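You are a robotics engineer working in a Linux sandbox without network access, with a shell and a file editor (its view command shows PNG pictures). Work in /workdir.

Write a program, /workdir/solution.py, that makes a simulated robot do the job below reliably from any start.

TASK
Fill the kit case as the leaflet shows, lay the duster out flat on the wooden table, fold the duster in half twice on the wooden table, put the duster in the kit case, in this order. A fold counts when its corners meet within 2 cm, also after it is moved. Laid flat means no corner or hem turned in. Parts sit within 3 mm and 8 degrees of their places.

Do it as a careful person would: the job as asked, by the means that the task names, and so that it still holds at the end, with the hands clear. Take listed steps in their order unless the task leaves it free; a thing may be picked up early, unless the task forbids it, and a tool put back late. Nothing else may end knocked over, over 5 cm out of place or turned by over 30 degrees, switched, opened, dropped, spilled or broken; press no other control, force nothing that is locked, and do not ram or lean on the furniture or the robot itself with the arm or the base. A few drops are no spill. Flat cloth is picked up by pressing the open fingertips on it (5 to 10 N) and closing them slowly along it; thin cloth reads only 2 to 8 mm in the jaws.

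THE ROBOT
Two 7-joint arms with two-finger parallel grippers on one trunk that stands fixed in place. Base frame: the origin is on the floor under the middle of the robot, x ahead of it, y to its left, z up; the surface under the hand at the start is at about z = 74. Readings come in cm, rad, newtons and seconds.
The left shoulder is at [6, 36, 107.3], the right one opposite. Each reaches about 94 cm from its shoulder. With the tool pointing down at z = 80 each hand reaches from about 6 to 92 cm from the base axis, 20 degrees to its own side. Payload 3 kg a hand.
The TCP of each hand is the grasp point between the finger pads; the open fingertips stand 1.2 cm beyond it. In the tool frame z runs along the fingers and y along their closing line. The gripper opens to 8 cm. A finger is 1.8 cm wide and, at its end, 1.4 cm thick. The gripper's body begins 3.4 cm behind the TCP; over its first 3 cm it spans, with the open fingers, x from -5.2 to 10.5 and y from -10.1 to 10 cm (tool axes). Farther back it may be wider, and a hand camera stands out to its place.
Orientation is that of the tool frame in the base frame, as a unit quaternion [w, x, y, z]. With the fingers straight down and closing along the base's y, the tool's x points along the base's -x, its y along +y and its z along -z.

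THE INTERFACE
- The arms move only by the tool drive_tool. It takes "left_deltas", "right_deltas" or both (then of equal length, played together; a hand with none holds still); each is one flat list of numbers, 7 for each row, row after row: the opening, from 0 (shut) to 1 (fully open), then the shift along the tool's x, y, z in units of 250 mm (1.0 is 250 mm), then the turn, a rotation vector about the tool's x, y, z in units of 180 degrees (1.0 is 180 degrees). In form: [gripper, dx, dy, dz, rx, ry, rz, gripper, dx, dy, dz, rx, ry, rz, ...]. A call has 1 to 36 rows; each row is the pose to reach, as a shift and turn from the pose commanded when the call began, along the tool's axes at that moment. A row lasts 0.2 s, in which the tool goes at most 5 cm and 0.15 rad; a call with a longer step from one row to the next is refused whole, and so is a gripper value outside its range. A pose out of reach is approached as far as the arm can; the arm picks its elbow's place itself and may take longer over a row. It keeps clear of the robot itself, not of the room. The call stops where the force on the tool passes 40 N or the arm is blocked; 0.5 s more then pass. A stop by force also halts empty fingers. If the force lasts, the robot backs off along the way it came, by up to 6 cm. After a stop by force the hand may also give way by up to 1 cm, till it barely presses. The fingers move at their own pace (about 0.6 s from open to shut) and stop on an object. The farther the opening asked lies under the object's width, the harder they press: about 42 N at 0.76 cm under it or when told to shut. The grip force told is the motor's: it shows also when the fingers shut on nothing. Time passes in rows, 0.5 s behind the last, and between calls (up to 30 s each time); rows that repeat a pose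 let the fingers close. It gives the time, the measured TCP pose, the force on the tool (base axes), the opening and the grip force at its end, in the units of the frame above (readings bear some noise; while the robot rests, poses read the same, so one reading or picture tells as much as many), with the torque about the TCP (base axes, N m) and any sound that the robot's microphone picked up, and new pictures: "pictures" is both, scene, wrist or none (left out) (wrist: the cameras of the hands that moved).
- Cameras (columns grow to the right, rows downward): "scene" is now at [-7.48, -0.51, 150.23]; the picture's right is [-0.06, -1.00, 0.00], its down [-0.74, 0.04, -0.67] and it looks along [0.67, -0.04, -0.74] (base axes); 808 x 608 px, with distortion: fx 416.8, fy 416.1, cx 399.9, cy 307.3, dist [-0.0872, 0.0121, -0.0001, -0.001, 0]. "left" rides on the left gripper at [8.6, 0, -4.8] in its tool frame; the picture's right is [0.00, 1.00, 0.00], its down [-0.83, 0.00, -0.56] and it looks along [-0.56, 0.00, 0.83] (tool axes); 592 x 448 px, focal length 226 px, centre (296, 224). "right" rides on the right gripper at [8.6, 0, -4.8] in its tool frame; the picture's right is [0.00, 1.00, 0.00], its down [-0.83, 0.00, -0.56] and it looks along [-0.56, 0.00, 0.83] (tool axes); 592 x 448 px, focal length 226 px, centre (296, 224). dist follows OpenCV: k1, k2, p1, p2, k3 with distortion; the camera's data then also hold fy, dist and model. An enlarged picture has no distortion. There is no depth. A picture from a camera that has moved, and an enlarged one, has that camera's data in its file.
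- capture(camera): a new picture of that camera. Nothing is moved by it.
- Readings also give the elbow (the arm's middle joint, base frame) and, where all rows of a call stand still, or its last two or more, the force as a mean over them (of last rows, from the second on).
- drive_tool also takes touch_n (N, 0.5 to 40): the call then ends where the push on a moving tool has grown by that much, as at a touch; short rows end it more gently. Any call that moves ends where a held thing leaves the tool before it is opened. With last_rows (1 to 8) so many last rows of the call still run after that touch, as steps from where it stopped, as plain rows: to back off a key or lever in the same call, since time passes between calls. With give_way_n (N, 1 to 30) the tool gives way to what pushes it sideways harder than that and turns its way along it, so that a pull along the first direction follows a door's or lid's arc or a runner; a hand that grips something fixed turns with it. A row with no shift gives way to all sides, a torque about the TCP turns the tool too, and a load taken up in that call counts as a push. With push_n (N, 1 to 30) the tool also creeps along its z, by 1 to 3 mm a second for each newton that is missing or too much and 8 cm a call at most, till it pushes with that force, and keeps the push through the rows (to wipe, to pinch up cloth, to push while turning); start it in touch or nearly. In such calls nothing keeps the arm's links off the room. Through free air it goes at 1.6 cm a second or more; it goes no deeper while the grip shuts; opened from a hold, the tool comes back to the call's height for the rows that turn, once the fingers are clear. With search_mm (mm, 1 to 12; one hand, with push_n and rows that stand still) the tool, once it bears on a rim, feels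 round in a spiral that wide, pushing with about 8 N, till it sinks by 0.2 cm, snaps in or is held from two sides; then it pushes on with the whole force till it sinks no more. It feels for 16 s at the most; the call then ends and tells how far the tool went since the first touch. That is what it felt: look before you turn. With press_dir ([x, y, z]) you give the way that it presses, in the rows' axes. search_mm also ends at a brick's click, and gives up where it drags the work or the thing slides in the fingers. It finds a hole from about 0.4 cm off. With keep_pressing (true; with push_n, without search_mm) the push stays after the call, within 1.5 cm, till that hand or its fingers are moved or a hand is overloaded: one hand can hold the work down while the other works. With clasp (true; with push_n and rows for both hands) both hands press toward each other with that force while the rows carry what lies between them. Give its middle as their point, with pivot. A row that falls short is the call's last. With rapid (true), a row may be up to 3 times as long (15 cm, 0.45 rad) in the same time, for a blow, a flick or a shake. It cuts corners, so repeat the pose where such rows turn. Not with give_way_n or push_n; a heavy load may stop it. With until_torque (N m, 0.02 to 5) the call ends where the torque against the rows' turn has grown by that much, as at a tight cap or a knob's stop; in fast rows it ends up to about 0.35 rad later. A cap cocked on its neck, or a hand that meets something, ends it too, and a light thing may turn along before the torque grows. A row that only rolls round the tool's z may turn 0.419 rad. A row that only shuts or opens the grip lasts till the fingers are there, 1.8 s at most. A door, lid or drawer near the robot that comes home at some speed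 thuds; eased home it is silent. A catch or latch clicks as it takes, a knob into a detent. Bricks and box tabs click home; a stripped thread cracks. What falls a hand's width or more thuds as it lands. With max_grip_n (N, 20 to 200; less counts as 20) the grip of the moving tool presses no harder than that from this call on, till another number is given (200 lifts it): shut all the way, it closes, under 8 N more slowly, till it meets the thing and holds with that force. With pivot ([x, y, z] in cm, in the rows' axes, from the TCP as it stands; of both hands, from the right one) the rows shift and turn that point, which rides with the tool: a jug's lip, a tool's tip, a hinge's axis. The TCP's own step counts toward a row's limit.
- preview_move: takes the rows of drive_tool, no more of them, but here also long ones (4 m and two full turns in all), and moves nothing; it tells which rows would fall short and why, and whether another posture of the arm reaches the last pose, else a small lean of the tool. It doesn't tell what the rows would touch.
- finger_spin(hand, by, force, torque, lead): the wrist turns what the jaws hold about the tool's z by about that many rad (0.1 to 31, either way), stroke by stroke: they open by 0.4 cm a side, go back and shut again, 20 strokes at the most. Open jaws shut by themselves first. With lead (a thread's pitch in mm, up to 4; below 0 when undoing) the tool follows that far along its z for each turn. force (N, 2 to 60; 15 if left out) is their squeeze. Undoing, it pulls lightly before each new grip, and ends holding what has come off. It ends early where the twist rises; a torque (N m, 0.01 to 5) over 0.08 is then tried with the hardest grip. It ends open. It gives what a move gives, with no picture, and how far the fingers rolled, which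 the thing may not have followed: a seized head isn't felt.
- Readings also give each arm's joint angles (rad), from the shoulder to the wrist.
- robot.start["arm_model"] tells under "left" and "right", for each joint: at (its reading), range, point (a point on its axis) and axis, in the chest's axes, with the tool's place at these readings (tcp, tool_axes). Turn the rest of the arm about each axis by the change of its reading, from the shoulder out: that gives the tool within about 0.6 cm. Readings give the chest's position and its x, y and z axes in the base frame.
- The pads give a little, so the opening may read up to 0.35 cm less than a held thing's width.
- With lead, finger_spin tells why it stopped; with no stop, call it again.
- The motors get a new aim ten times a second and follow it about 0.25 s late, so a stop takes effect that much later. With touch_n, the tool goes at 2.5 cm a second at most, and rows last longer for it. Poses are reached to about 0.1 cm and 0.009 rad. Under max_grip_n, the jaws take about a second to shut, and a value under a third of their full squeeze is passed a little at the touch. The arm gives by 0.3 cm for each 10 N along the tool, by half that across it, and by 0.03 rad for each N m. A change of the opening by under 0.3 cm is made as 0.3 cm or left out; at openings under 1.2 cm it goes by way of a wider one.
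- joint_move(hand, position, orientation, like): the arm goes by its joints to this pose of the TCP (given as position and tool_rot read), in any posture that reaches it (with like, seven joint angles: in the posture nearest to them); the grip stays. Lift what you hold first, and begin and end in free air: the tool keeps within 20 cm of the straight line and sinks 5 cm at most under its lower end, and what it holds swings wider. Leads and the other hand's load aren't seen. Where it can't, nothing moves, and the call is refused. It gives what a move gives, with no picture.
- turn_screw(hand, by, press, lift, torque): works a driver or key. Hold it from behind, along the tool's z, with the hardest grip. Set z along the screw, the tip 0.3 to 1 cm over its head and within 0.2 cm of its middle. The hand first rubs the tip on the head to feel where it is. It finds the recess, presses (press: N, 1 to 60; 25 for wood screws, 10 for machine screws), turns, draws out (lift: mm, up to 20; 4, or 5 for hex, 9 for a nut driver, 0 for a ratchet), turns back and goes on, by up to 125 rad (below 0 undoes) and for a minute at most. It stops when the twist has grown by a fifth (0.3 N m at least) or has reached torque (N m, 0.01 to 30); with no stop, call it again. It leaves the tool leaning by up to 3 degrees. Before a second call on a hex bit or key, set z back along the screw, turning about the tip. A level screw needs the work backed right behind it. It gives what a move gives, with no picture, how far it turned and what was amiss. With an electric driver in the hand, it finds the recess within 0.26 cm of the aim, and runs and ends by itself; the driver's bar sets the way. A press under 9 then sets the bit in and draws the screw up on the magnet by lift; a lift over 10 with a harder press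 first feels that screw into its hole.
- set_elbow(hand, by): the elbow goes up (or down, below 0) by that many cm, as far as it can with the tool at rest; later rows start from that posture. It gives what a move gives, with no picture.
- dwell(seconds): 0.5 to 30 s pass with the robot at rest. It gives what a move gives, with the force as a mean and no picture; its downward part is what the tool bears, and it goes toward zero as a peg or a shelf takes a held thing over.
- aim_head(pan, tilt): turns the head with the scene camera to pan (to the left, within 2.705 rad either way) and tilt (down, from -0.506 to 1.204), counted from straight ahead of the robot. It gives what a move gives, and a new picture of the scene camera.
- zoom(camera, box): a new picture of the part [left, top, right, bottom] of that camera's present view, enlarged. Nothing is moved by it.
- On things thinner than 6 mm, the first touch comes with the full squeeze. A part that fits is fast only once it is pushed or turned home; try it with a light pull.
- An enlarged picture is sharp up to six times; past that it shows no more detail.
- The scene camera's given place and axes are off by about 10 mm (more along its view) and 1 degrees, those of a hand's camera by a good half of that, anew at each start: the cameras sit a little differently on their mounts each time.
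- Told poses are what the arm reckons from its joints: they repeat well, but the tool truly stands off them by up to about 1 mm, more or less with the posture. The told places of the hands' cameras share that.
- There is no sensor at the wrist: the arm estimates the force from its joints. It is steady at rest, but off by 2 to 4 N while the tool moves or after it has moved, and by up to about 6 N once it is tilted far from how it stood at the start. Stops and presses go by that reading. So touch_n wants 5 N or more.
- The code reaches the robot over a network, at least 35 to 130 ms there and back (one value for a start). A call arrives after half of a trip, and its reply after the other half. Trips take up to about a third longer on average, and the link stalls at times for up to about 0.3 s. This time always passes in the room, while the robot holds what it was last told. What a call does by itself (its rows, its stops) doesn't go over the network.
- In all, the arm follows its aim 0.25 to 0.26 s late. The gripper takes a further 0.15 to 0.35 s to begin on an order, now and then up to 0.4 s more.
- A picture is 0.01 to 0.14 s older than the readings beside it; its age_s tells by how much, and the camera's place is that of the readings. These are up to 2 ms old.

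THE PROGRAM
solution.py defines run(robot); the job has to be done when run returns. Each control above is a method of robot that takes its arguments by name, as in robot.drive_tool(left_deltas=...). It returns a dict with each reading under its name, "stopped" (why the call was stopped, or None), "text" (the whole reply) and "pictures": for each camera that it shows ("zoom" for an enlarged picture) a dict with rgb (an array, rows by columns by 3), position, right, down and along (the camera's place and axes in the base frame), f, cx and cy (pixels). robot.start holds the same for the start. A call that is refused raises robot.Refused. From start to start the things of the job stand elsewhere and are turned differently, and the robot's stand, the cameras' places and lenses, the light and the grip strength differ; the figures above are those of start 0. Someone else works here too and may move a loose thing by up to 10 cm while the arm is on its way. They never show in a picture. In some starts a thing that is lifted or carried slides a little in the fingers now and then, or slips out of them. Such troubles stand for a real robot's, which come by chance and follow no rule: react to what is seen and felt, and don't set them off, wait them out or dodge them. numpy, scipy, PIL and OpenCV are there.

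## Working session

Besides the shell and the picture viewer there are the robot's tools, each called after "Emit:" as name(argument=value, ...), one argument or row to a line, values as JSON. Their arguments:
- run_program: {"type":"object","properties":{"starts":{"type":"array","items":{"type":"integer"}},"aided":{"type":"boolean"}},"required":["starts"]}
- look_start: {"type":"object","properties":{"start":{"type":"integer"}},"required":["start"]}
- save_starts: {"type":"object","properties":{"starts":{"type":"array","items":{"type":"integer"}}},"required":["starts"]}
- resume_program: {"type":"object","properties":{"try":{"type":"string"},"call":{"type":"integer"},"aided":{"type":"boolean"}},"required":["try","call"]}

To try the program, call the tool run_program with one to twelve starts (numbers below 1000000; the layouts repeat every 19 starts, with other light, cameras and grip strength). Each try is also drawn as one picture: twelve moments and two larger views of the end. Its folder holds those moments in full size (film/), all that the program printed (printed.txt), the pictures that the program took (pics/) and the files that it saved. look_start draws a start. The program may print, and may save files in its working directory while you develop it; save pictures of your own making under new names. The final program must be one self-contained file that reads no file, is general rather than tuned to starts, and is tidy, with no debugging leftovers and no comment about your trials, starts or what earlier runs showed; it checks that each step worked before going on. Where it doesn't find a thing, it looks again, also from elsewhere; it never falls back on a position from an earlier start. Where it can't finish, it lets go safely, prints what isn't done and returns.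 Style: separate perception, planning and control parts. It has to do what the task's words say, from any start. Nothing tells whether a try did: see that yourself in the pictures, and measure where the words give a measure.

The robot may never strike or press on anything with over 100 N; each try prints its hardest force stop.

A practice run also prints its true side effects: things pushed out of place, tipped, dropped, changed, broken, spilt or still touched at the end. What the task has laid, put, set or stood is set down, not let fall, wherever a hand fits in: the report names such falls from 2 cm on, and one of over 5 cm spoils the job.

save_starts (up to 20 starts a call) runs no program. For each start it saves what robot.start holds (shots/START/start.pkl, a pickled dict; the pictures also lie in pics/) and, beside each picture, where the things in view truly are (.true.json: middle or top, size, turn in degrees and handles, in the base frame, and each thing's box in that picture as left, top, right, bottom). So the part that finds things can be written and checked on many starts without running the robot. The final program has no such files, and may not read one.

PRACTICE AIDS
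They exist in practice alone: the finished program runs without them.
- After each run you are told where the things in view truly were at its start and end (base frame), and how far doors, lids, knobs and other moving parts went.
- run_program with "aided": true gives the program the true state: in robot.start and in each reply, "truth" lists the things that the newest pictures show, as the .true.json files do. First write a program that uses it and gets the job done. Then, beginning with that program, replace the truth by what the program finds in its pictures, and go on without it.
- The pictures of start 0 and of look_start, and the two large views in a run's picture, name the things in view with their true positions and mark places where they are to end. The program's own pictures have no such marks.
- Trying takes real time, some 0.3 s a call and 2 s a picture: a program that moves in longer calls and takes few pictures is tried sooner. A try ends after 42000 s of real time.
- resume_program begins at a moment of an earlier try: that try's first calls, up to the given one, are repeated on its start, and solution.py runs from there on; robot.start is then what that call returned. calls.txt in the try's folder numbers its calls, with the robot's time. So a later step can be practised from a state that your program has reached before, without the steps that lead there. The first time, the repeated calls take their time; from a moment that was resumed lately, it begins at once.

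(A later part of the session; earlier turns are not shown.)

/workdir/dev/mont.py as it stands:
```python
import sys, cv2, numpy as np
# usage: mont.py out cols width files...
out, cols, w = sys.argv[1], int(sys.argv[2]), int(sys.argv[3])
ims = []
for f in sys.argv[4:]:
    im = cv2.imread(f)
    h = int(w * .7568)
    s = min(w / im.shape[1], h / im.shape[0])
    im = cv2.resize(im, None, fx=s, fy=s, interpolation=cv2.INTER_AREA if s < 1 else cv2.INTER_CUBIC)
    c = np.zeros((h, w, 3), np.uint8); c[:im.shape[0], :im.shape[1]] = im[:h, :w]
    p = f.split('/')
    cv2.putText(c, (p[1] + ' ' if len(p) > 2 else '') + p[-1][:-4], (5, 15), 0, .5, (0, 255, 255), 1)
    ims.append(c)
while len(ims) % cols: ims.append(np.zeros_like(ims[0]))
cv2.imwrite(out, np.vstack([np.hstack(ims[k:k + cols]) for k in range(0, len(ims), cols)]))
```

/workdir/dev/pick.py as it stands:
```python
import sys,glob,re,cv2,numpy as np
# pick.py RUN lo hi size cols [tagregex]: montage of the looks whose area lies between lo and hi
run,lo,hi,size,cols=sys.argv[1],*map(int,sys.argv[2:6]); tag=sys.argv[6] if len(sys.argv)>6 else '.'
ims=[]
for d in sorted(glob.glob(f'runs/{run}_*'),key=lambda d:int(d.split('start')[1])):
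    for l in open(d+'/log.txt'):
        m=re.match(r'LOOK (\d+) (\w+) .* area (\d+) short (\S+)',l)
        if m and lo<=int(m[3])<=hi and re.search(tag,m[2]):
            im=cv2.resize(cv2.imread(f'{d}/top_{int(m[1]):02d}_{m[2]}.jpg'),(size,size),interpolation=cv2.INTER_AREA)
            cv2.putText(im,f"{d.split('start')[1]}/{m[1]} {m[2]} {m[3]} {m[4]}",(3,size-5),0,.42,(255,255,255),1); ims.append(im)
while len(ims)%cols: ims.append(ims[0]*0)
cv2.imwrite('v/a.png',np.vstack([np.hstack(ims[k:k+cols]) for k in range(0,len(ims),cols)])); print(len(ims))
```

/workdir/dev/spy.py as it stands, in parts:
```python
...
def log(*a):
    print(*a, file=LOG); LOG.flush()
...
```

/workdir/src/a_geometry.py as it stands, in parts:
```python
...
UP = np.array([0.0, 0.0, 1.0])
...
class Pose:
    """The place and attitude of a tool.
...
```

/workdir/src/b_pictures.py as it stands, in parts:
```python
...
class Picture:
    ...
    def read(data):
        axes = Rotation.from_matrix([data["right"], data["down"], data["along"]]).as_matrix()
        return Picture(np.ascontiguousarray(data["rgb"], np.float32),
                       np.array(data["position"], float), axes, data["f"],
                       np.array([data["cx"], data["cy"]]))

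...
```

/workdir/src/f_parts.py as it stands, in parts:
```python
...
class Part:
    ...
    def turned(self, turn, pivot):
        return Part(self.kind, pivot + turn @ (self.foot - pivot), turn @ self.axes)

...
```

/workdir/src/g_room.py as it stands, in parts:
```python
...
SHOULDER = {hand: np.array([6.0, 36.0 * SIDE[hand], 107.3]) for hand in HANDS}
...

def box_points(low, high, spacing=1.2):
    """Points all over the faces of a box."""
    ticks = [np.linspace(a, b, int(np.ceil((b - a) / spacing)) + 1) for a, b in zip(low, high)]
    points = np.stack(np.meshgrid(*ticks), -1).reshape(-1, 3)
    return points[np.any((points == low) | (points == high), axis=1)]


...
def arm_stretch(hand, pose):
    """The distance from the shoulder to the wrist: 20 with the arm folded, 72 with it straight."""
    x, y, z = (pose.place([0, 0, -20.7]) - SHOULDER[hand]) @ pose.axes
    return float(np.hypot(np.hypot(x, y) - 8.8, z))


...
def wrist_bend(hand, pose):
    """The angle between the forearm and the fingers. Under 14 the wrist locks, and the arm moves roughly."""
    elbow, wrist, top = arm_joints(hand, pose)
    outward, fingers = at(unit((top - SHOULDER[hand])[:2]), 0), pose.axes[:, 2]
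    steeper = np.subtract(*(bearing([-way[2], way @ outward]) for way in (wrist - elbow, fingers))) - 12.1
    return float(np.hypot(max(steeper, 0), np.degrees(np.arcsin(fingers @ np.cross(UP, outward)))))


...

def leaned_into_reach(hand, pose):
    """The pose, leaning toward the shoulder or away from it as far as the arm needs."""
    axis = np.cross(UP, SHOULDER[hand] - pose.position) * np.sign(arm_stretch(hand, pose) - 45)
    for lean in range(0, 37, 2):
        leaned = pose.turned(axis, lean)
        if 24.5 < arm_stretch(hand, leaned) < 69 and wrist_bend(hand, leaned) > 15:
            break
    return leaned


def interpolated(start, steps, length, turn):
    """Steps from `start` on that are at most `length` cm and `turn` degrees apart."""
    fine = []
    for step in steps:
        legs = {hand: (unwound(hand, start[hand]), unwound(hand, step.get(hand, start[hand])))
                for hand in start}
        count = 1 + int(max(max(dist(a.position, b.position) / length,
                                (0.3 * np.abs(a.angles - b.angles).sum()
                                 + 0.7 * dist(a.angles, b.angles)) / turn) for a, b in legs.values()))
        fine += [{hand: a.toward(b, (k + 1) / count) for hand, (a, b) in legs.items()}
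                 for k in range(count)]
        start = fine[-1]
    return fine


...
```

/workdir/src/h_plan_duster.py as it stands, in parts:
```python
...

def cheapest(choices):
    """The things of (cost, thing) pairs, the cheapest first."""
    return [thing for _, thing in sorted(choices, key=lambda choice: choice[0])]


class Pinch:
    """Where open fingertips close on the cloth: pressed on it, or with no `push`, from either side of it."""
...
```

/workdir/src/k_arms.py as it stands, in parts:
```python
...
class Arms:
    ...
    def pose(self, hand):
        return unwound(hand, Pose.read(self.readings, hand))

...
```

View /workdir/v/a.png

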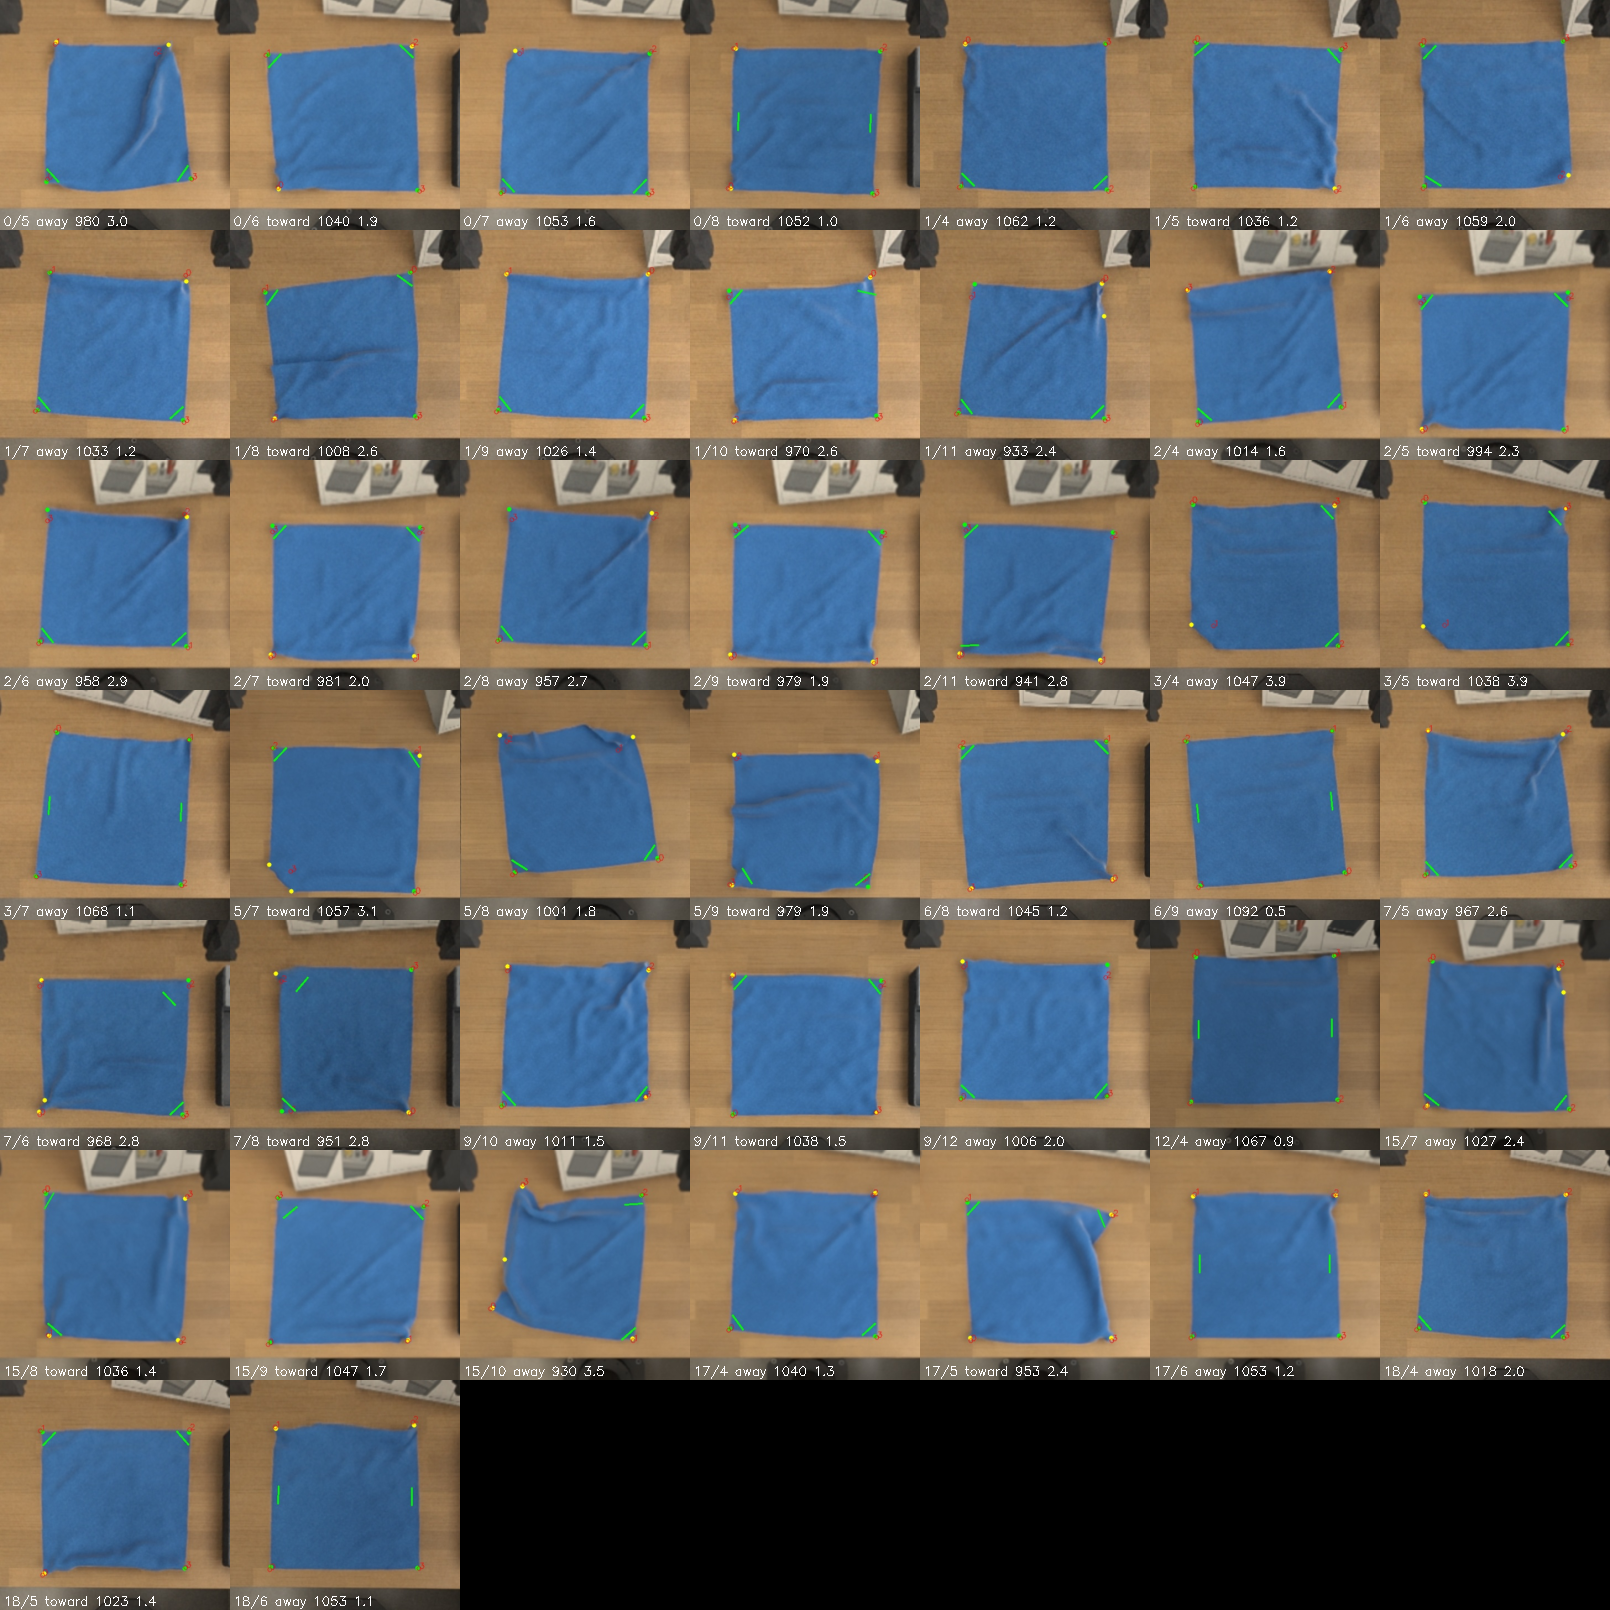

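```bash
cd /workdir && cat > dev/signed.py <<'EOF'
import sys,glob,re,ast,numpy as np
np.set_printoptions(precision=1,suppress=True,linewidth=200)
for run in sys.argv[1:]:
  for d in sorted(glob.glob(f'runs/{run}_*'),key=lambda d:int(d.split('start')[1].split('_')[0])):
    flat=None; last=None
    for l in open(d+'/log.txt'):
        if l.startswith('LOOK'):
            tag=l.split()[2]; m=re.search(r'\((\[\[.*\]\]), ([\d.]+)',l)
            if not m: continue
            c=np.array(ast.literal_eval(m[1]))
            if not tag.startswith('fold'):
                mid=c.mean(0); key=[(p[0]>mid[0],p[1]>mid[1]) for p in c]
                flat=c; names={k:i for i,k in enumerate(key)}; short=l.split('short')[1].split()[0]; last=None; continue
            if len(names)<4 or last==tag: continue
            last=tag
            FL,FR,NL,NR=(names[k] for k in ((1,1),(1,0),(0,1),(0,0))); order=[FL,NL,FR,NR]
            if tag=='fold1': print(d[5:],'short',short,'len L,R %.1f %.1f'%(np.linalg.norm(flat[FL]-flat[NL]),np.linalg.norm(flat[FR]-flat[NR])),'fold1 far-near L',c[FL]-c[NL],'R',c[FR]-c[NR])
            else:
                o=np.argsort(c[:,2]); print('      fold2',' '.join(f"{n}{c[i]-[*c.mean(0)[:2],74]}" for n,i in zip(('FL','NL','FR','NR'),order)))
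        elif l.startswith('FOLDED tray'):
            c=np.array(ast.literal_eval(re.search(r'\[\[.*\]\]',l)[0])); print('      tray ',' '.join(f"{n}{c[i]-[*c.mean(0)[:2],0]}" for n,i in zip(('FL','NL','FR','NR'),order)), c.mean(0)[:2])
EOF
python3 dev/signed.py 047 053
```

```text
047_start0 short 0.9 len L,R 32.5 32.1 fold1 far-near L [-0.9  0.3  0. ] R [-0.4  0.2 -0.1]
      fold2 FL[-1.2 -0.4  0.4] NL[0.4 0.1 0.1] FR[ 0.1 -0.1  1. ] NR[0.7 0.3 1. ]
      tray  FL[ 0.5 -0.8  0.7] NL[-0.  -0.4  0.5] FR[0.  0.1 1.1] NR[-0.5  1.1  0.8] [-7.5 -7.2]
047_start1 short 0.8 len L,R 32.9 32.6 fold1 far-near L [-0.6  0.   0. ] R [-0.6 -0.4 -0.4]
      fold2 FL[-0.5 -1.6  0.3] NL[ 0.1 -2.   0.1] FR[-1.1  1.4  0.1] NR[1.4 2.  0.1]
047_start3 short 0.8 len L,R 32.9 32.7 fold1 far-near L [-4.3 -1.6 -0.2] R [-0.2 -1.7 -0.2]
047_start5 short 0.7 len L,R 32.8 32.8 fold1 far-near L [-0.4  0.3 -0.2] R [-0.9  0.2 -0.3]
      fold2 FL[-2.5 -0.5  0.1] NL[-0.5  0.3  0.1] FR[1.2 0.3 0.3] NR[ 1.6 -0.   0.7]
047_start6 short 0.8 len L,R 32.7 32.6 fold1 far-near L [-3.8 -1.4 -0.5] R [-1.1 -1.9 -0.4]
047_start13 short 0.9 len L,R 32.9 33.0 fold1 far-near L [-1.4  0.  -0.3] R [-0.8 -0.4 -0.2]
      fold2 FL[-0.2  0.6  0.5] NL[ 0.4 -0.1  0.1] FR[-0.5 -0.3  0.6] NR[ 0.3 -0.2  1. ]
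      tray  FL[-0.5  0.7  0.6] NL[0.2 0.3 0.5] FR[ 0.  -0.7  0.8] NR[ 0.2 -0.3  1.2] [-8.1 -7.8]
047_start17 short 0.8 len L,R 33.3 33.1 fold1 far-near L [-0.4 -2.2 -0.6] R [ 2.5 -2.  -0.2]
      fold2 FL[-2.2 -3.4  0.2] NL[1.1 4.  0.1] FR[-1.9 -7.5  0.1] NR[3.  6.9 0.1]
047_start18 short 0.9 len L,R 33.0 31.7 fold1 far-near L [-0.7 -0.1 -0.2] R [-0.8 -0.4 -0.7]
      fold2 FL[0.1 0.4 0.7] NL[0.6 0.2 0.4] FR[-0.6 -0.3  0.6] NR[-0.  -0.4  1.2]
      tray  FL[-0.2 -0.1  0.7] NL[-0.2  0.3  0.5] FR[ 0.1 -0.2  0.8] NR[0.1 0.1 1.2] [-7.8 -7.8]
053_start0 short 1.0 len L,R 31.7 32.9 fold1 far-near L [-0.8 -0.9  0.3] R [-0.5 -0.8  0. ]
      fold2 FL[0.3 1.  0.1] NL[0.8 0.8 0.1] FR[-2.  -1.6  0.5] NR[ 0.9 -0.1  0.7]
053_start3 short 1.1 len L,R 33.3 33.1 fold1 far-near L [-0.7 -0.5 -1.2] R [-0.9 -0.3 -0.3]
      fold2 FL[0.  0.2 0.4] NL[-0.3  0.2  0.1] FR[-0.4 -0.6  0.4] NR[0.7 0.3 0.9]
      tray  FL[-1.  -0.3  0.5] NL[0.9 0.4 0.5] FR[-0.3 -0.2  0.6] NR[ 0.3 -0.1  0.8] [-6.5 -7.6]
053_start6 short 0.5 len L,R 33.3 32.4 fold1 far-near L [-2.8  0.2 -0.2] R [-1.  -0.8 -1. ]
      fold2 FL[-0.1  0.6  0.2] NL[ 0.1 -0.7  0.2] FR[-0.8 -0.4  0.7] NR[0.8 0.5 1.2]
      tray  FL[-0.8 -0.4  0.5] NL[2.3 2.2 0.5] FR[-0.8 -1.1  0.5] NR[-0.8 -0.7  1.3] [-7.3 -7.7]
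053_start12 short 0.9 len L,R 33.4 33.1 fold1 far-near L [ 0.6  0.5 -0.5] R [-0.9  0.1 -0.2]
      fold2 FL[-1.8  0.4  0.1] NL[0.8 1.7 0.1] FR[ 0.3 -1.1  0.4] NR[ 0.7 -1.2  0.7]
053_start17 short 1.2 len L,R 32.6 32.3 fold1 far-near L [ 0.2  0.1 -0.1] R [-0.7  0.1 -0.1]
053_start18 short 1.1 len L,R 32.2 33.1 fold1 far-near L [-0.9 -0.2  0.5] R [-0.9 -0.3 -0.3]
      fold2 FL[-0.2  0.7  0.1] NL[ 0.  -0.   0.1] FR[-0.4 -0.4  0.6] NR[ 0.5 -0.2  0.9]
      tray  FL[-1.2  0.7  0.8] NL[-0.8  0.6  0.7] FR[ 0.9 -0.8  0.6] NR[ 1.2 -0.7  1.2] [-7.7 -7.4]
```

```bash
cd /workdir && python3 dev/mont.py v/a.png 4 400 runs/053_start3/top_09_fold2.jpg runs/053_start6/top_11_fold2.jpg runs/053_start18/top_08_fold2.jpg runs/053_start12/top_06_fold2.jpg runs/053_start{3,6,18}/top_99_tray.jpg runs/053_start0/top_10_fold2.jpg runs/047_start{0,13,18}/top_99_tray.jpg runs/053_start17/top_07_fold1.jpg
```

```text
(no output)
```

View /workdir/v/a.png

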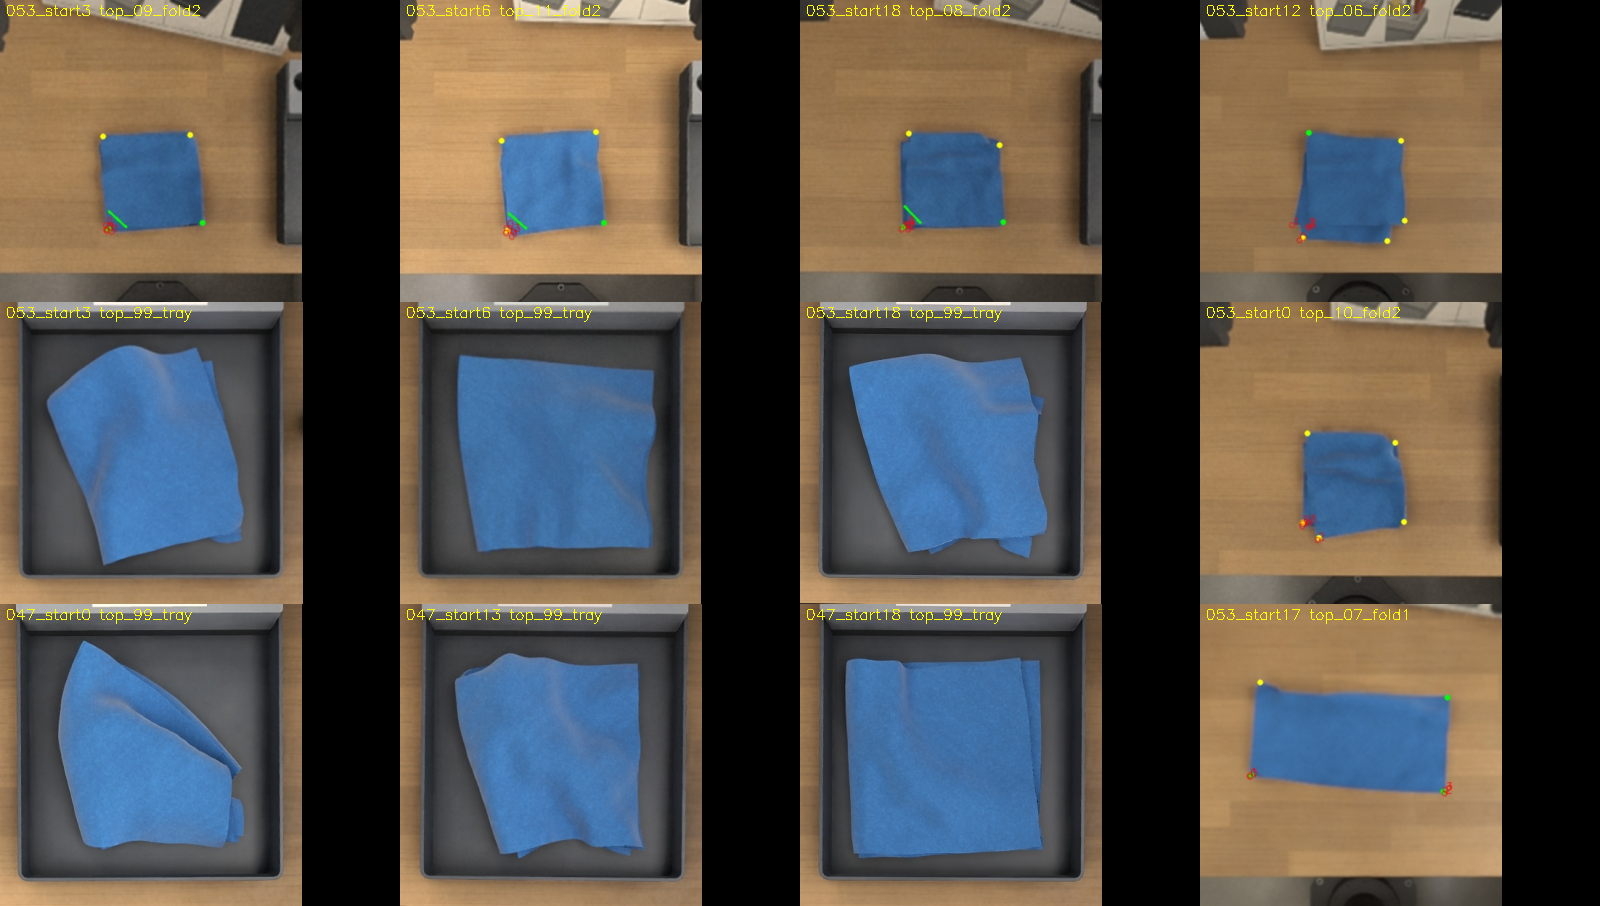

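```bash
cd /workdir && cat > dev/pinchstat.py <<'EOF'
import sys,glob,re,ast,collections
for run in sys.argv[1:]:
    C=collections.defaultdict(list)
    for d in glob.glob(f'runs/{run}_*'):
        for l in open(d+'/log.txt'):
            m=re.match(r"PINCH (\w+) ([\d.]+) (\{.*?\}) (\[.*\])",l)
            if m and m[1] in('toward','away','drag'):
                for (h,w),p in zip(ast.literal_eval(m[3]).items(),ast.literal_eval(m[4])):
                    C[(m[2],p[0],p[1]>0, abs(p[2][1])>5)].append(w)
    for k in sorted(C): v=C[k]; print(run,'more,opening,pressed,pitched',k,len(v),'empty',sum(w<.08 for w in v),'jam',sum(w>.9 for w in v))
EOF
python3 dev/pinchstat.py 047 053; grep -n "STOP" runs/053_start{2,12,15}/log.txt | grep -v touch_n | cut -c1-330
```

```text
047 more,opening,pressed,pitched ('0.0', 5.0, False, False) 2 empty 0 jam 1
047 more,opening,pressed,pitched ('0.0', 5.0, True, False) 221 empty 19 jam 5
047 more,opening,pressed,pitched ('0.0', 5.0, True, True) 12 empty 0 jam 0
047 more,opening,pressed,pitched ('3.0', 5.0, True, False) 18 empty 4 jam 0
053 more,opening,pressed,pitched ('0.0', 5.0, True, False) 22 empty 1 jam 3
053 more,opening,pressed,pitched ('0.0', 5.0, True, True) 15 empty 0 jam 0
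053 more,opening,pressed,pitched ('0.0', 7.5, False, False) 71 empty 9 jam 1
053 more,opening,pressed,pitched ('0.0', 7.5, False, True) 63 empty 2 jam 2
053 more,opening,pressed,pitched ('0.0', 7.5, True, False) 18 empty 0 jam 0
053 more,opening,pressed,pitched ('0.0', 7.5, True, True) 18 empty 1 jam 1
053 more,opening,pressed,pitched ('3.0', 7.5, False, False) 9 empty 3 jam 0
053 more,opening,pressed,pitched ('3.0', 7.5, False, True) 2 empty 1 jam 0
053 more,opening,pressed,pitched ('3.0', 7.5, True, True) 1 empty 0 jam 0
runs/053_start12/log.txt:67:   #90 t=180.3 r13  l [65.02 15.54 76.64] a=[-166   48   22] F=[-2  0  2] w=6.92 e=13 | r [ 64.9  -15.53  76.66] a=[166  49 -22] F=[-1  3  4] w=6.97 e=-17 STOP in row 3 (left hand): the force on the tool passed its limit at 87 N (the readings are from after the 
runs/053_start12/log.txt:174:   #205 t=412.6 r11 {'push_n': 7.0, 'press_dir': [-0.10024063405868343, -0.002457696538413597, 0.9895573433779825], 'max_grip_n': 30} l [44.32 30.95 75.4 ] a=[46 12  0] F=[2 0 2] w=0.25 e=2 | r [39.85  2.75 75.82] a=[14  0  0] F=[ 0 -1  4] w=1.01 e=-8 STOP in row 10 (left hand): the force on the tool
runs/053_start15/log.txt:69:   #92 t=189.0 r7  l [59.94 22.11 76.85] a=[  5 -41 -11] F=[-1 -6 10] w=0.27 e=-27 | r [59.96 -6.3  77.23] a=[169  43 -23] F=[ 0  6 -2] w=0.27 e=-13 STOP in row 7 (left hand): the force on the tool passed its limit at 55 N (the readings are from after the 
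```

```bash
cd /workdir && python3 dev/pick.py 053 250 925 200 8
```

```text
80
```

View /workdir/v/a.png

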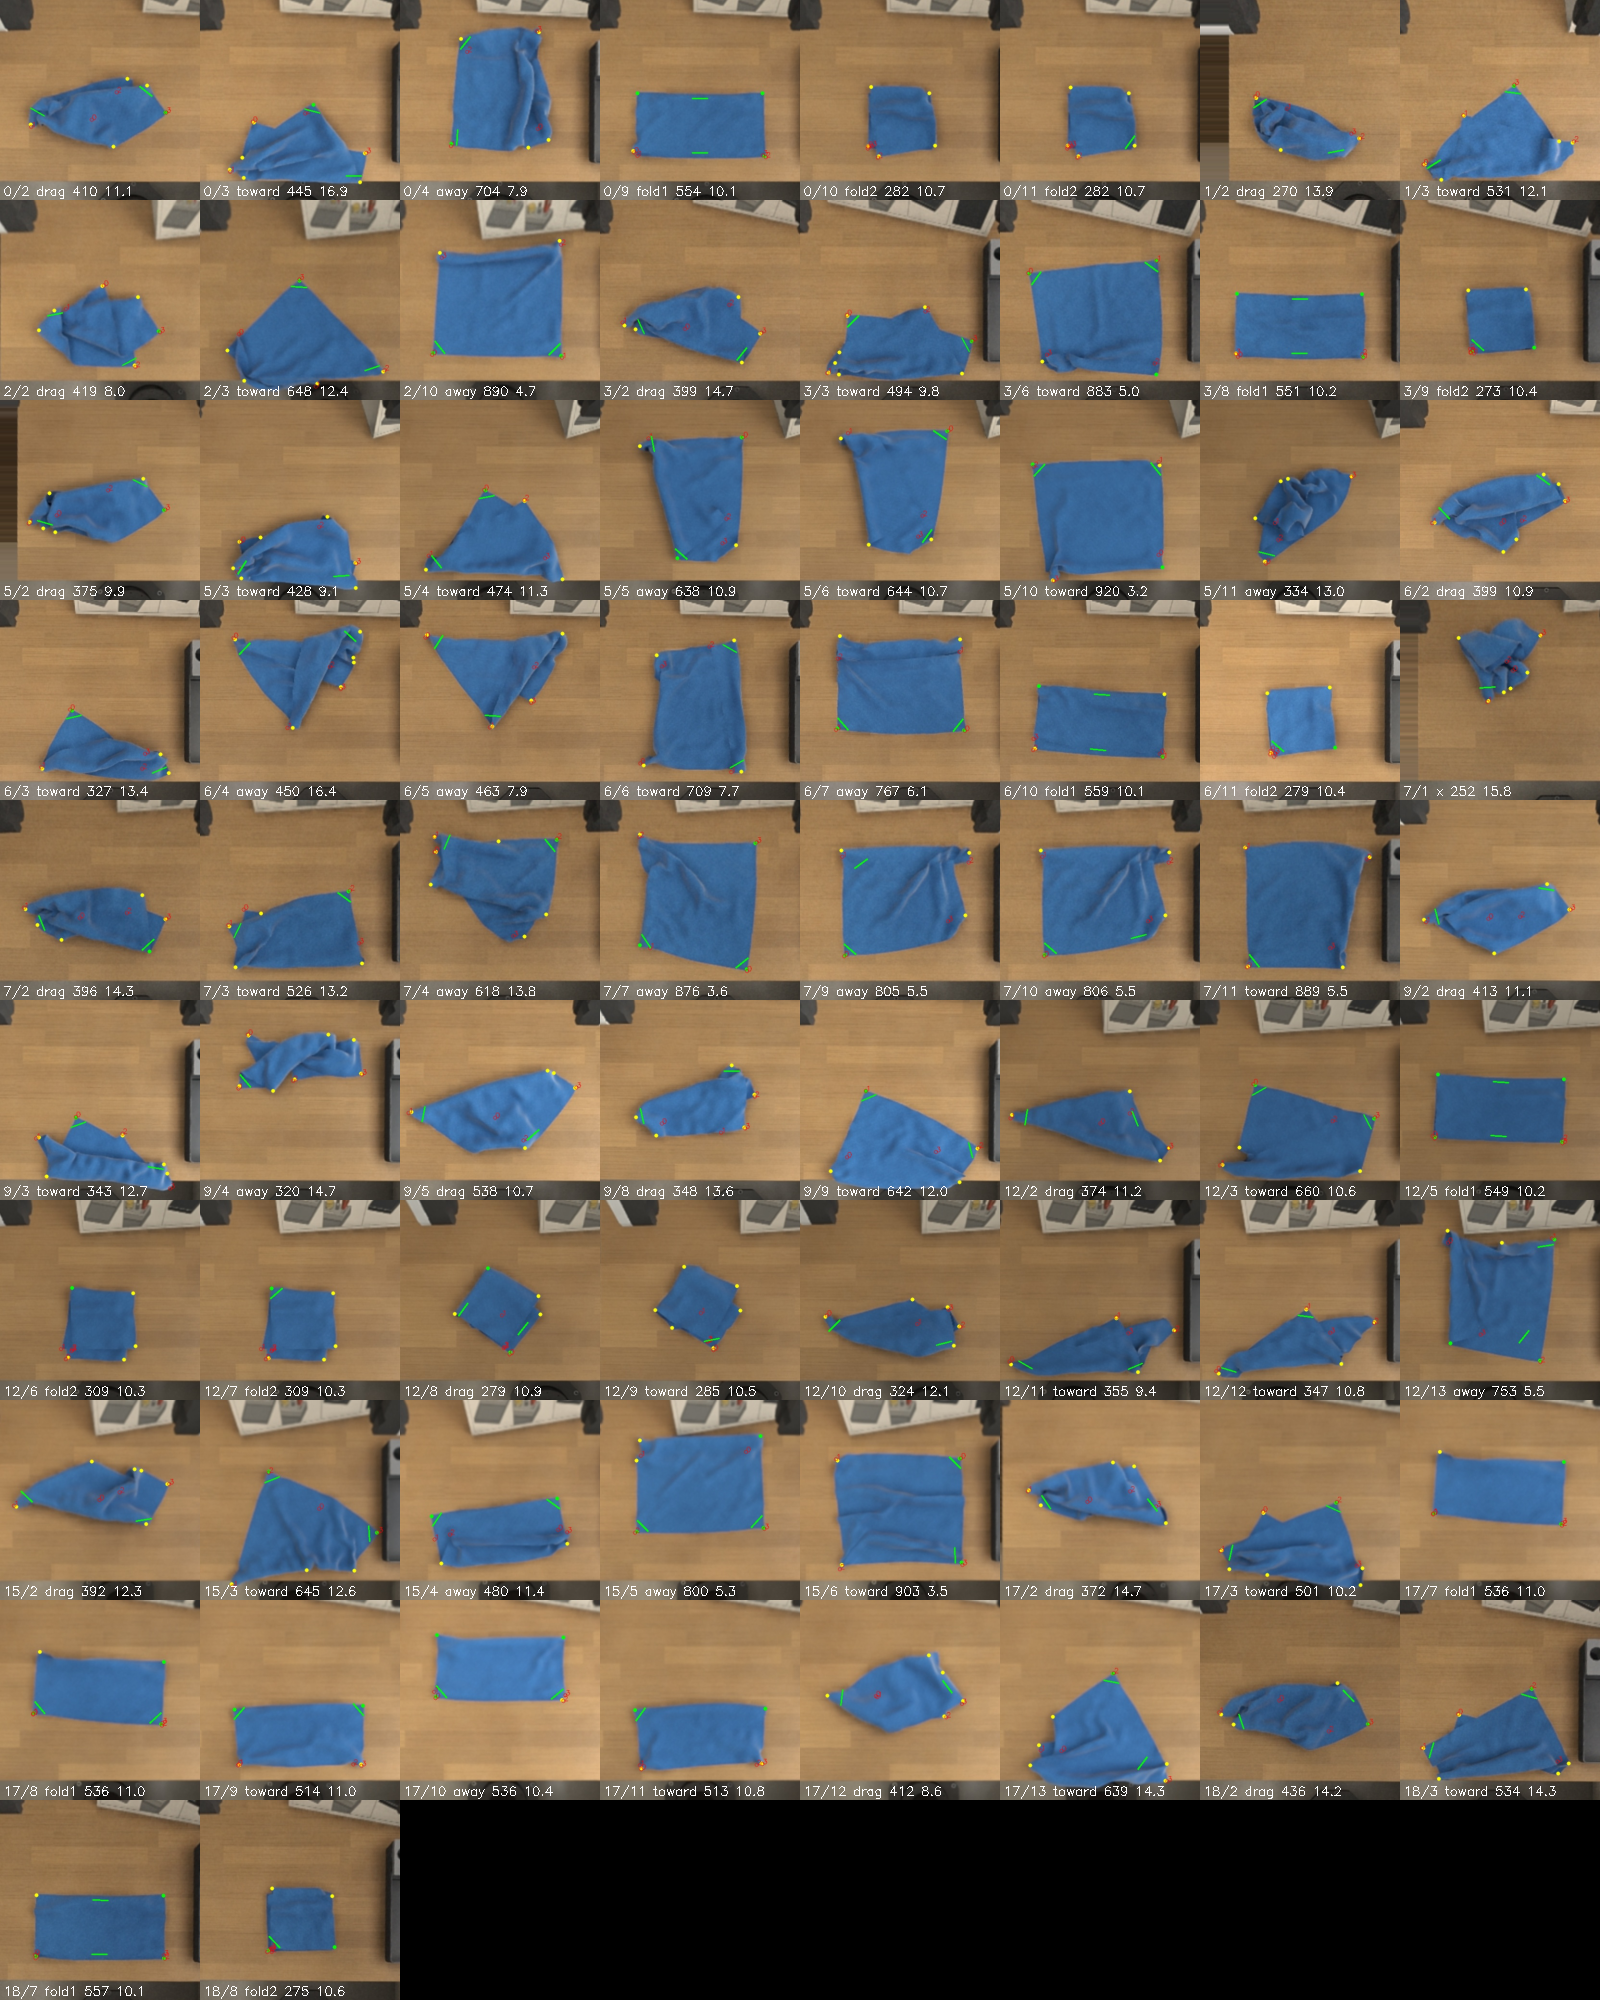

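```bash
cd /workdir && grep -E "^LOOK (7|8|9) " runs/053_start12/log.txt | cut -c1-220; grep -E "^LOOK (7|9|10|11) " runs/053_start17/log.txt | cut -c1-220; sed -n 60,70p runs/053_start12/log.txt | cut -c1-250;  sed -n 64,69p runs/053_start15/log.txt | cut -c1-250; grep -h STOP runs/053_start2/log.txt | grep -i "limit" | cut -c1-330; cat dev/lab.py
```

```text
LOOK 7 fold2 t 285.7 call 136 area 309 short 10.3 ([[35.7, 11.9, 74.1], [38.3, 13.2, 74.1], [38.2, 10.3, 74.7], [37.8, 10.4, 74.4]], 0.29, 76.0)
LOOK 8 drag t 325.2 call 156 area 279 short 10.9 ([[36.9, 16.1, 74.1], [47.0, 18.1, 74.1], [38.8, 17.4, 74.5], [38.6, 17.6, 74.3]], 0.26, 77.4)
LOOK 9 toward t 358.5 call 178 area 285 short 10.5 ([[38.1, 15.2, 74.1], [47.7, 18.5, 74.1], [40.3, 16.6, 74.4], [40.2, 16.7, 74.3]], 0.27, 76.6)
LOOK 7 fold1 t 292.1 call 147 area 536 short 11.0 ([[42.2, 21.6, 74.2], [42.4, 21.7, 74.1], [39.3, -11.9, 74.1], [40.0, -12.0, 74.2]], 0.49, 76.9)
LOOK 9 toward t 334.3 call 170 area 514 short 11.0 ([[28.9, 15.6, 74.3], [29.2, 15.4, 74.1], [29.2, -14.4, 74.1], [28.8, -16.5, 74.3]], 0.46, 76.6)
LOOK 10 away t 382.7 call 188 area 536 short 10.4 ([[46.5, 17.1, 74.1], [48.1, 17.5, 74.4], [45.7, -16.1, 74.1], [47.2, -16.6, 74.4]], 0.47, 76.5)
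LOOK 11 toward t 427.6 call 208 area 513 short 10.8 ([[27.9, 15.1, 74.8], [28.9, 15.5, 75.6], [29.1, -14.9, 74.1], [29.3, -16.3, 74.9]], 0.47, 76.3)
   #84 t=160.0 r1 {'max_grip_n': 200} l [53.26  8.62 75.83] a=[-151    0    0] F=[ 0 -1  0] w=0.25 e=6 | r [ 45.31 -19.63  76.03] a=[117  12   0] F=[0 0 0] w=0.25 e=-7 
PINCH away 0.0 {'left': 0.25, 'right': 0.25} [(7.5, 0.0, [-151, 0, 0], 21, 0.412), (7.5, 0.0, [117, 12, 0], 15, 0.38)]
   #85 t=163.7 r16  l [ 38.06  14.69 109.87] a=[-135    0    0] F=[ 0 -1  0] w=0.28 e=-9 | r [ 38.04 -14.7  109.88] a=[132  12   0] F=[0 1 0] w=0.25 e=9 
   #86 t=164.8 set_elbow right 6 
   #87 t=166.6 r24 {'touch_n': 6} l [ 38.06  15.75 109.92] a=[-135    0    0] F=[ 1 -3 -2] w=0.28 e=-9 | r [ 38.06 -15.82 109.88] a=[132  12   0] F=[0 3 1] w=0.23 e=6 STOP in row 6 (left hand): the force on the tool changed by as much as was asked; t
   #88 t=175.7 r36  l [65.54 15.23 76.87] a=[-172   45   16] F=[-1 -8  1] w=0.3 e=8 | r [ 65.43 -15.32  76.87] a=[172  45 -16] F=[0 8 0] w=0.18 e=-14 
   #89 t=179.1 r3  l [65.59 14.96 76.86] a=[-172   45   16] F=[-1  1  2] w=6.97 e=9 | r [ 65.32 -14.92  76.9 ] a=[172  45 -16] F=[0 1 0] w=6.97 e=-14 
   #90 t=180.3 r13  l [65.02 15.54 76.64] a=[-166   48   22] F=[-2  0  2] w=6.92 e=13 | r [ 64.9  -15.53  76.66] a=[166  49 -22] F=[-1  3  4] w=6.97 e=-17 STOP in row 3 (left hand): the force on the tool passed its limit at 87 N (the readings are fro
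   #91 t=182.7 r7  l [65.1  15.58 87.93] a=[-177   16    3] F=[ 0  0 -1] w=6.97 e=9 | r [ 64.94 -15.69  87.89] a=[177  16  -3] F=[1 1 0] w=6.97 e=-12 
   #93 t=183.9 set_elbow right -7 
   #94 t=189.7 r26  l [ 45.07  -0.11 115.98] a=[ 0 20  0] F=[ 0 -1  0] w=7.96 e=1 | r [ 34.18 -42.   110.08] a=[0 0 0] F=[0 0 0] w=7.98 e=7 
   #88 t=170.6 r1 {'max_grip_n': 200} l [51.08  5.32 75.95] a=[22  0  0] F=[-1 -1  0] w=0.3 e=5 
PINCH away 3.0 {'left': 0.3} [(7.5, 0.0, [22, 0, 0], 21, 0.405)]
   #89 t=174.5 r16  l [ 33.04  22.31 109.85] a=[51  0  0] F=[ 1 -3  0] w=0.3 e=-8 | r [ 33.14  -6.43 109.86] a=[123  12   0] F=[-1  0  0] w=0.27 e=6 
   #90 t=176.0 r24 {'touch_n': 6} l [ 32.95  22.92 109.96] a=[50  0  0] F=[ 0 -5  1] w=0.3 e=-8 | r [ 33.03  -6.74 110.03] a=[123  12   0] F=[-1  3  1] w=0.27 e=6 STOP in row 4 (right hand): the force on the tool changed by as much as was asked; the 
   #91 t=184.8 r36  l [58.63 22.41 76.95] a=[ 0 -4  2] F=[  0 -12   2] w=0.27 e=3 | r [58.42 -6.41 76.73] a=[170  42 -22] F=[ 0 11 -1] w=0.38 e=-13 
   #92 t=189.0 r7  l [59.94 22.11 76.85] a=[  5 -41 -11] F=[-1 -6 10] w=0.27 e=-27 | r [59.96 -6.3  77.23] a=[169  43 -23] F=[ 0  6 -2] w=0.27 e=-13 STOP in row 7 (left hand): the force on the tool passed its limit at 55 N (the readings are from afte
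   #238 t=506.5 r10 {'touch_n': 5} r [60.89 13.61 75.87] a=[44  0  0] F=[-2 -1  1] w=7.48 e=-8 STOP in row 2 (left hand): the force on the tool passed its limit at 47 N (the readings are from after the 
class Lab:
    """Helpers for experiments resumed from an earlier run."""
    def __init__(s, robot, table, case):
        s.robot = Spy(robot); s.n = 0
        s.place = Workplace(s.robot); s.arms = s.place.arms
        s.place.case = Case(*case); s.place.table = T = Table.__new__(Table); vars(T).update(table); T.leaflet = np.array(T.leaflet)
        s.work = DusterWork(s.place); s.planner = s.work.planner
    def corners(s):
        """far right, far left, near left, near right"""
        s.robot.capture(camera='scene'); c = np.array(TRUTH['duster']['own_corners'])[:, :2]; m = c.mean(0)
        return np.array(sorted(c, key=lambda p: (bearing(p - m) + 90) % 360))
    def save(s, rgb, tag):
        s.n += 1; cv2.imwrite(f'top_{s.n:02d}_{tag}.jpg', cv2.resize(np.ascontiguousarray(rgb[..., ::-1]), (400, 300), interpolation=cv2.INTER_AREA))
    def snap(s, h, tag, box=(186, 200, 406, 366)):
        s.save(s.robot.zoom(camera=h, box=list(box))['pictures']['zoom']['rgb'], tag)
    def scene(s, point, tag, half=18, cam='scene'):
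        pic = Picture.read(s.robot.capture(camera=cam)['pictures'][cam]); c = pic.project(point); r = half * pic.f / dist(pic.position, point)
        box = [int(v) for v in (max(c[0] - r * 1.33, 0), max(c[1] - r, 0), min(c[0] + r * 1.33, pic.size[0]), min(c[1] + r, pic.size[1]))]
        s.snap(cam, tag, box)
    def top(s, tag, xy, h='left', spots=()):
        a = s.arms; a.rise(HANDS, 88); o = HANDS[1 - HANDS.index(h)]
        s.place.go({o: Pose((40, SIDE[o] * 35, 108)), h: Pose((xy[0] - 2, xy[1], 106), 0, 25)}, opening=8)
        pic = Picture.read(s.robot.capture(camera=h)['pictures'][h])
        plan = Plan(pic, (xy[0] - 16.5, xy[1] - 22), (xy[0] + 16.5, xy[1] + 22), 74.3, .11)
        im = np.uint8(np.clip(plan.rgb, 0, 255))[::-1, ::-1].copy()
        for p in TRUTH['duster']['own_corners']: cv2.circle(im, (int(im.shape[1] - 1 - (p[1] - plan.low[1]) / .11), int(im.shape[0] - 1 - (p[0] - plan.low[0]) / .11)), 3, (255, 0, 0), 1)
        s.save(im, tag); log('TOP', tag, TRUTH['duster']['own_corners'], mismatch(), TRUTH['duster']['top_z'])
        for p in spots:
            c = pic.project(at(p, 74.5)); s.snap(h, tag + 'z', [int(v) for v in (c[0] - 48, c[1] - 36, c[0] + 48, c[1] + 36)])
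        return Sheet(plan, 0.2)
def mismatch():
    c = np.array(TRUTH['duster']['own_corners'])
    return np.array([[dist(a, b) for b in c] for a in c])[np.triu_indices(4, 1)].round(1)
START6 = (dict(front=40.0, back=109.9, right=-58.3, left=55.4, leaflet=[[82.2, -31.9], [83.2, 10.1]]), (60.0, -29.0, 0.0))
def run(robot):
    lab = Lab(robot, *SETUP)
    try: experiment(lab, lab.arms)
    except Exception: log(traceback.format_exc()); print('crashed')
```

```bash
cd /workdir
python3 - <<'EOF'
p='src/g_room.py'; s=open(p).read()
old=s[s.index("def leaned_into_reach"):s.index("def interpolated")]
new='''def leaned_into_reach(hand, pose):
    """The pose, leaning toward the shoulder or away from it as little as the arm needs."""
    axis, rated = np.cross(UP, SHOULDER[hand] - pose.position), []
    for lean in sorted(range(-36, 37, 2), key=abs):
        leaned = pose.turned(axis, lean)
        beyond = max(abs(arm_stretch(hand, leaned) - 46.75) - 22.25, 0)
        if not beyond and wrist_bend(hand, leaned) > 15 and lean < 12:
            return leaned
        rated.append((beyond, leaned))
    return cheapest(rated)[0]


'''
s=s.replace(old,new)
s=s.replace('''def box_points(''','''def cheapest(choices):
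    """The things of (cost, thing) pairs, the cheapest first."""
    return [thing for _, thing in sorted(choices, key=lambda choice: choice[0])]


def box_points(''',1)
open(p,'w').write(s)
p='src/h_plan_duster.py'; s=open(p).read()
s=s.replace('''def cheapest(choices):
    """The things of (cost, thing) pairs, the cheapest first."""
    return [thing for _, thing in sorted(choices, key=lambda choice: choice[0])]


''','')
open(p,'w').write(s)
EOF
cat > /tmp/t1.py <<'EOF'
exec(open('dev/t_folds.py').read().split("if __name__")[0])
for x,y,z in ((28,15,76),(35,15,76),(45,15,76),(55,15,76),(65,15,76),(75,15,76),(85,15,76),(35,15,110),(70,-10,110)):
    out=[]
    for pitch in (12,0,-12,-22):
        p=Pose((x,y,z),0,pitch); q=leaned_into_reach('left',p)
        out.append(f"{pitch}: st {arm_stretch('left',p):.0f} b {wrist_bend('left',p):.0f} -> {q.angles.round().astype(int)}")
    print((x,y,z),' | '.join(out))
EOF
python3 /tmp/t1.py
```

```text
(28, 15, 76) 12: st 27 b 13 -> [ 0 13  1] | 0: st 24 b 0 -> [1 9 8] | -12: st 22 b 9 -> [-1  3 14] | -22: st 22 b 18 -> [-4 -6 15]
(35, 15, 76) 12: st 32 b 19 -> [ 0 12  0] | 0: st 29 b 2 -> [0 8 6] | -12: st 27 b 8 -> [-1  3 10] | -22: st 26 b 15 -> [  0 -22   0]
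(45, 15, 76) 12: st 41 b 28 -> [ 0 12  0] | 0: st 37 b 11 -> [0 4 2] | -12: st 34 b 6 -> [-1  0  7] | -22: st 33 b 12 -> [-2 -4  9]
(55, 15, 76) 12: st 50 b 37 -> [ 0 12  0] | 0: st 46 b 20 -> [0 0 0] | -12: st 43 b 6 -> [ 0 -5  3] | -22: st 41 b 10 -> [-2 -7  6]
(65, 15, 76) 12: st 59 b 49 -> [ 0 12  0] | 0: st 55 b 31 -> [0 0 0] | -12: st 52 b 14 -> [  0 -10   1] | -22: st 49 b 8 -> [ -1 -13   3]
(75, 15, 76) 12: st 68 b 65 -> [ 0 12  0] | 0: st 64 b 44 -> [0 0 0] | -12: st 61 b 25 -> [  0 -12   0] | -22: st 59 b 12 -> [  0 -18   1]
(85, 15, 76) 12: st 78 b 80 -> [  0 -15  -7] | 0: st 74 b 67 -> [  1 -15  -4] | -12: st 70 b 44 -> [  0 -18  -2] | -22: st 68 b 27 -> [  0 -22   0]
(35, 15, 110) 12: st 39 b 78 -> [ 0 12  0] | 0: st 36 b 67 -> [0 0 0] | -12: st 32 b 58 -> [  0 -12   0] | -22: st 29 b 51 -> [  0 -22   0]
(70, -10, 110) 12: st 78 b 104 -> [ -1  -8 -14] | 0: st 74 b 94 -> [  1 -11  -8] | -12: st 70 b 74 -> [  1 -15  -2] | -22: st 67 b 60 -> [  0 -22   0]
```

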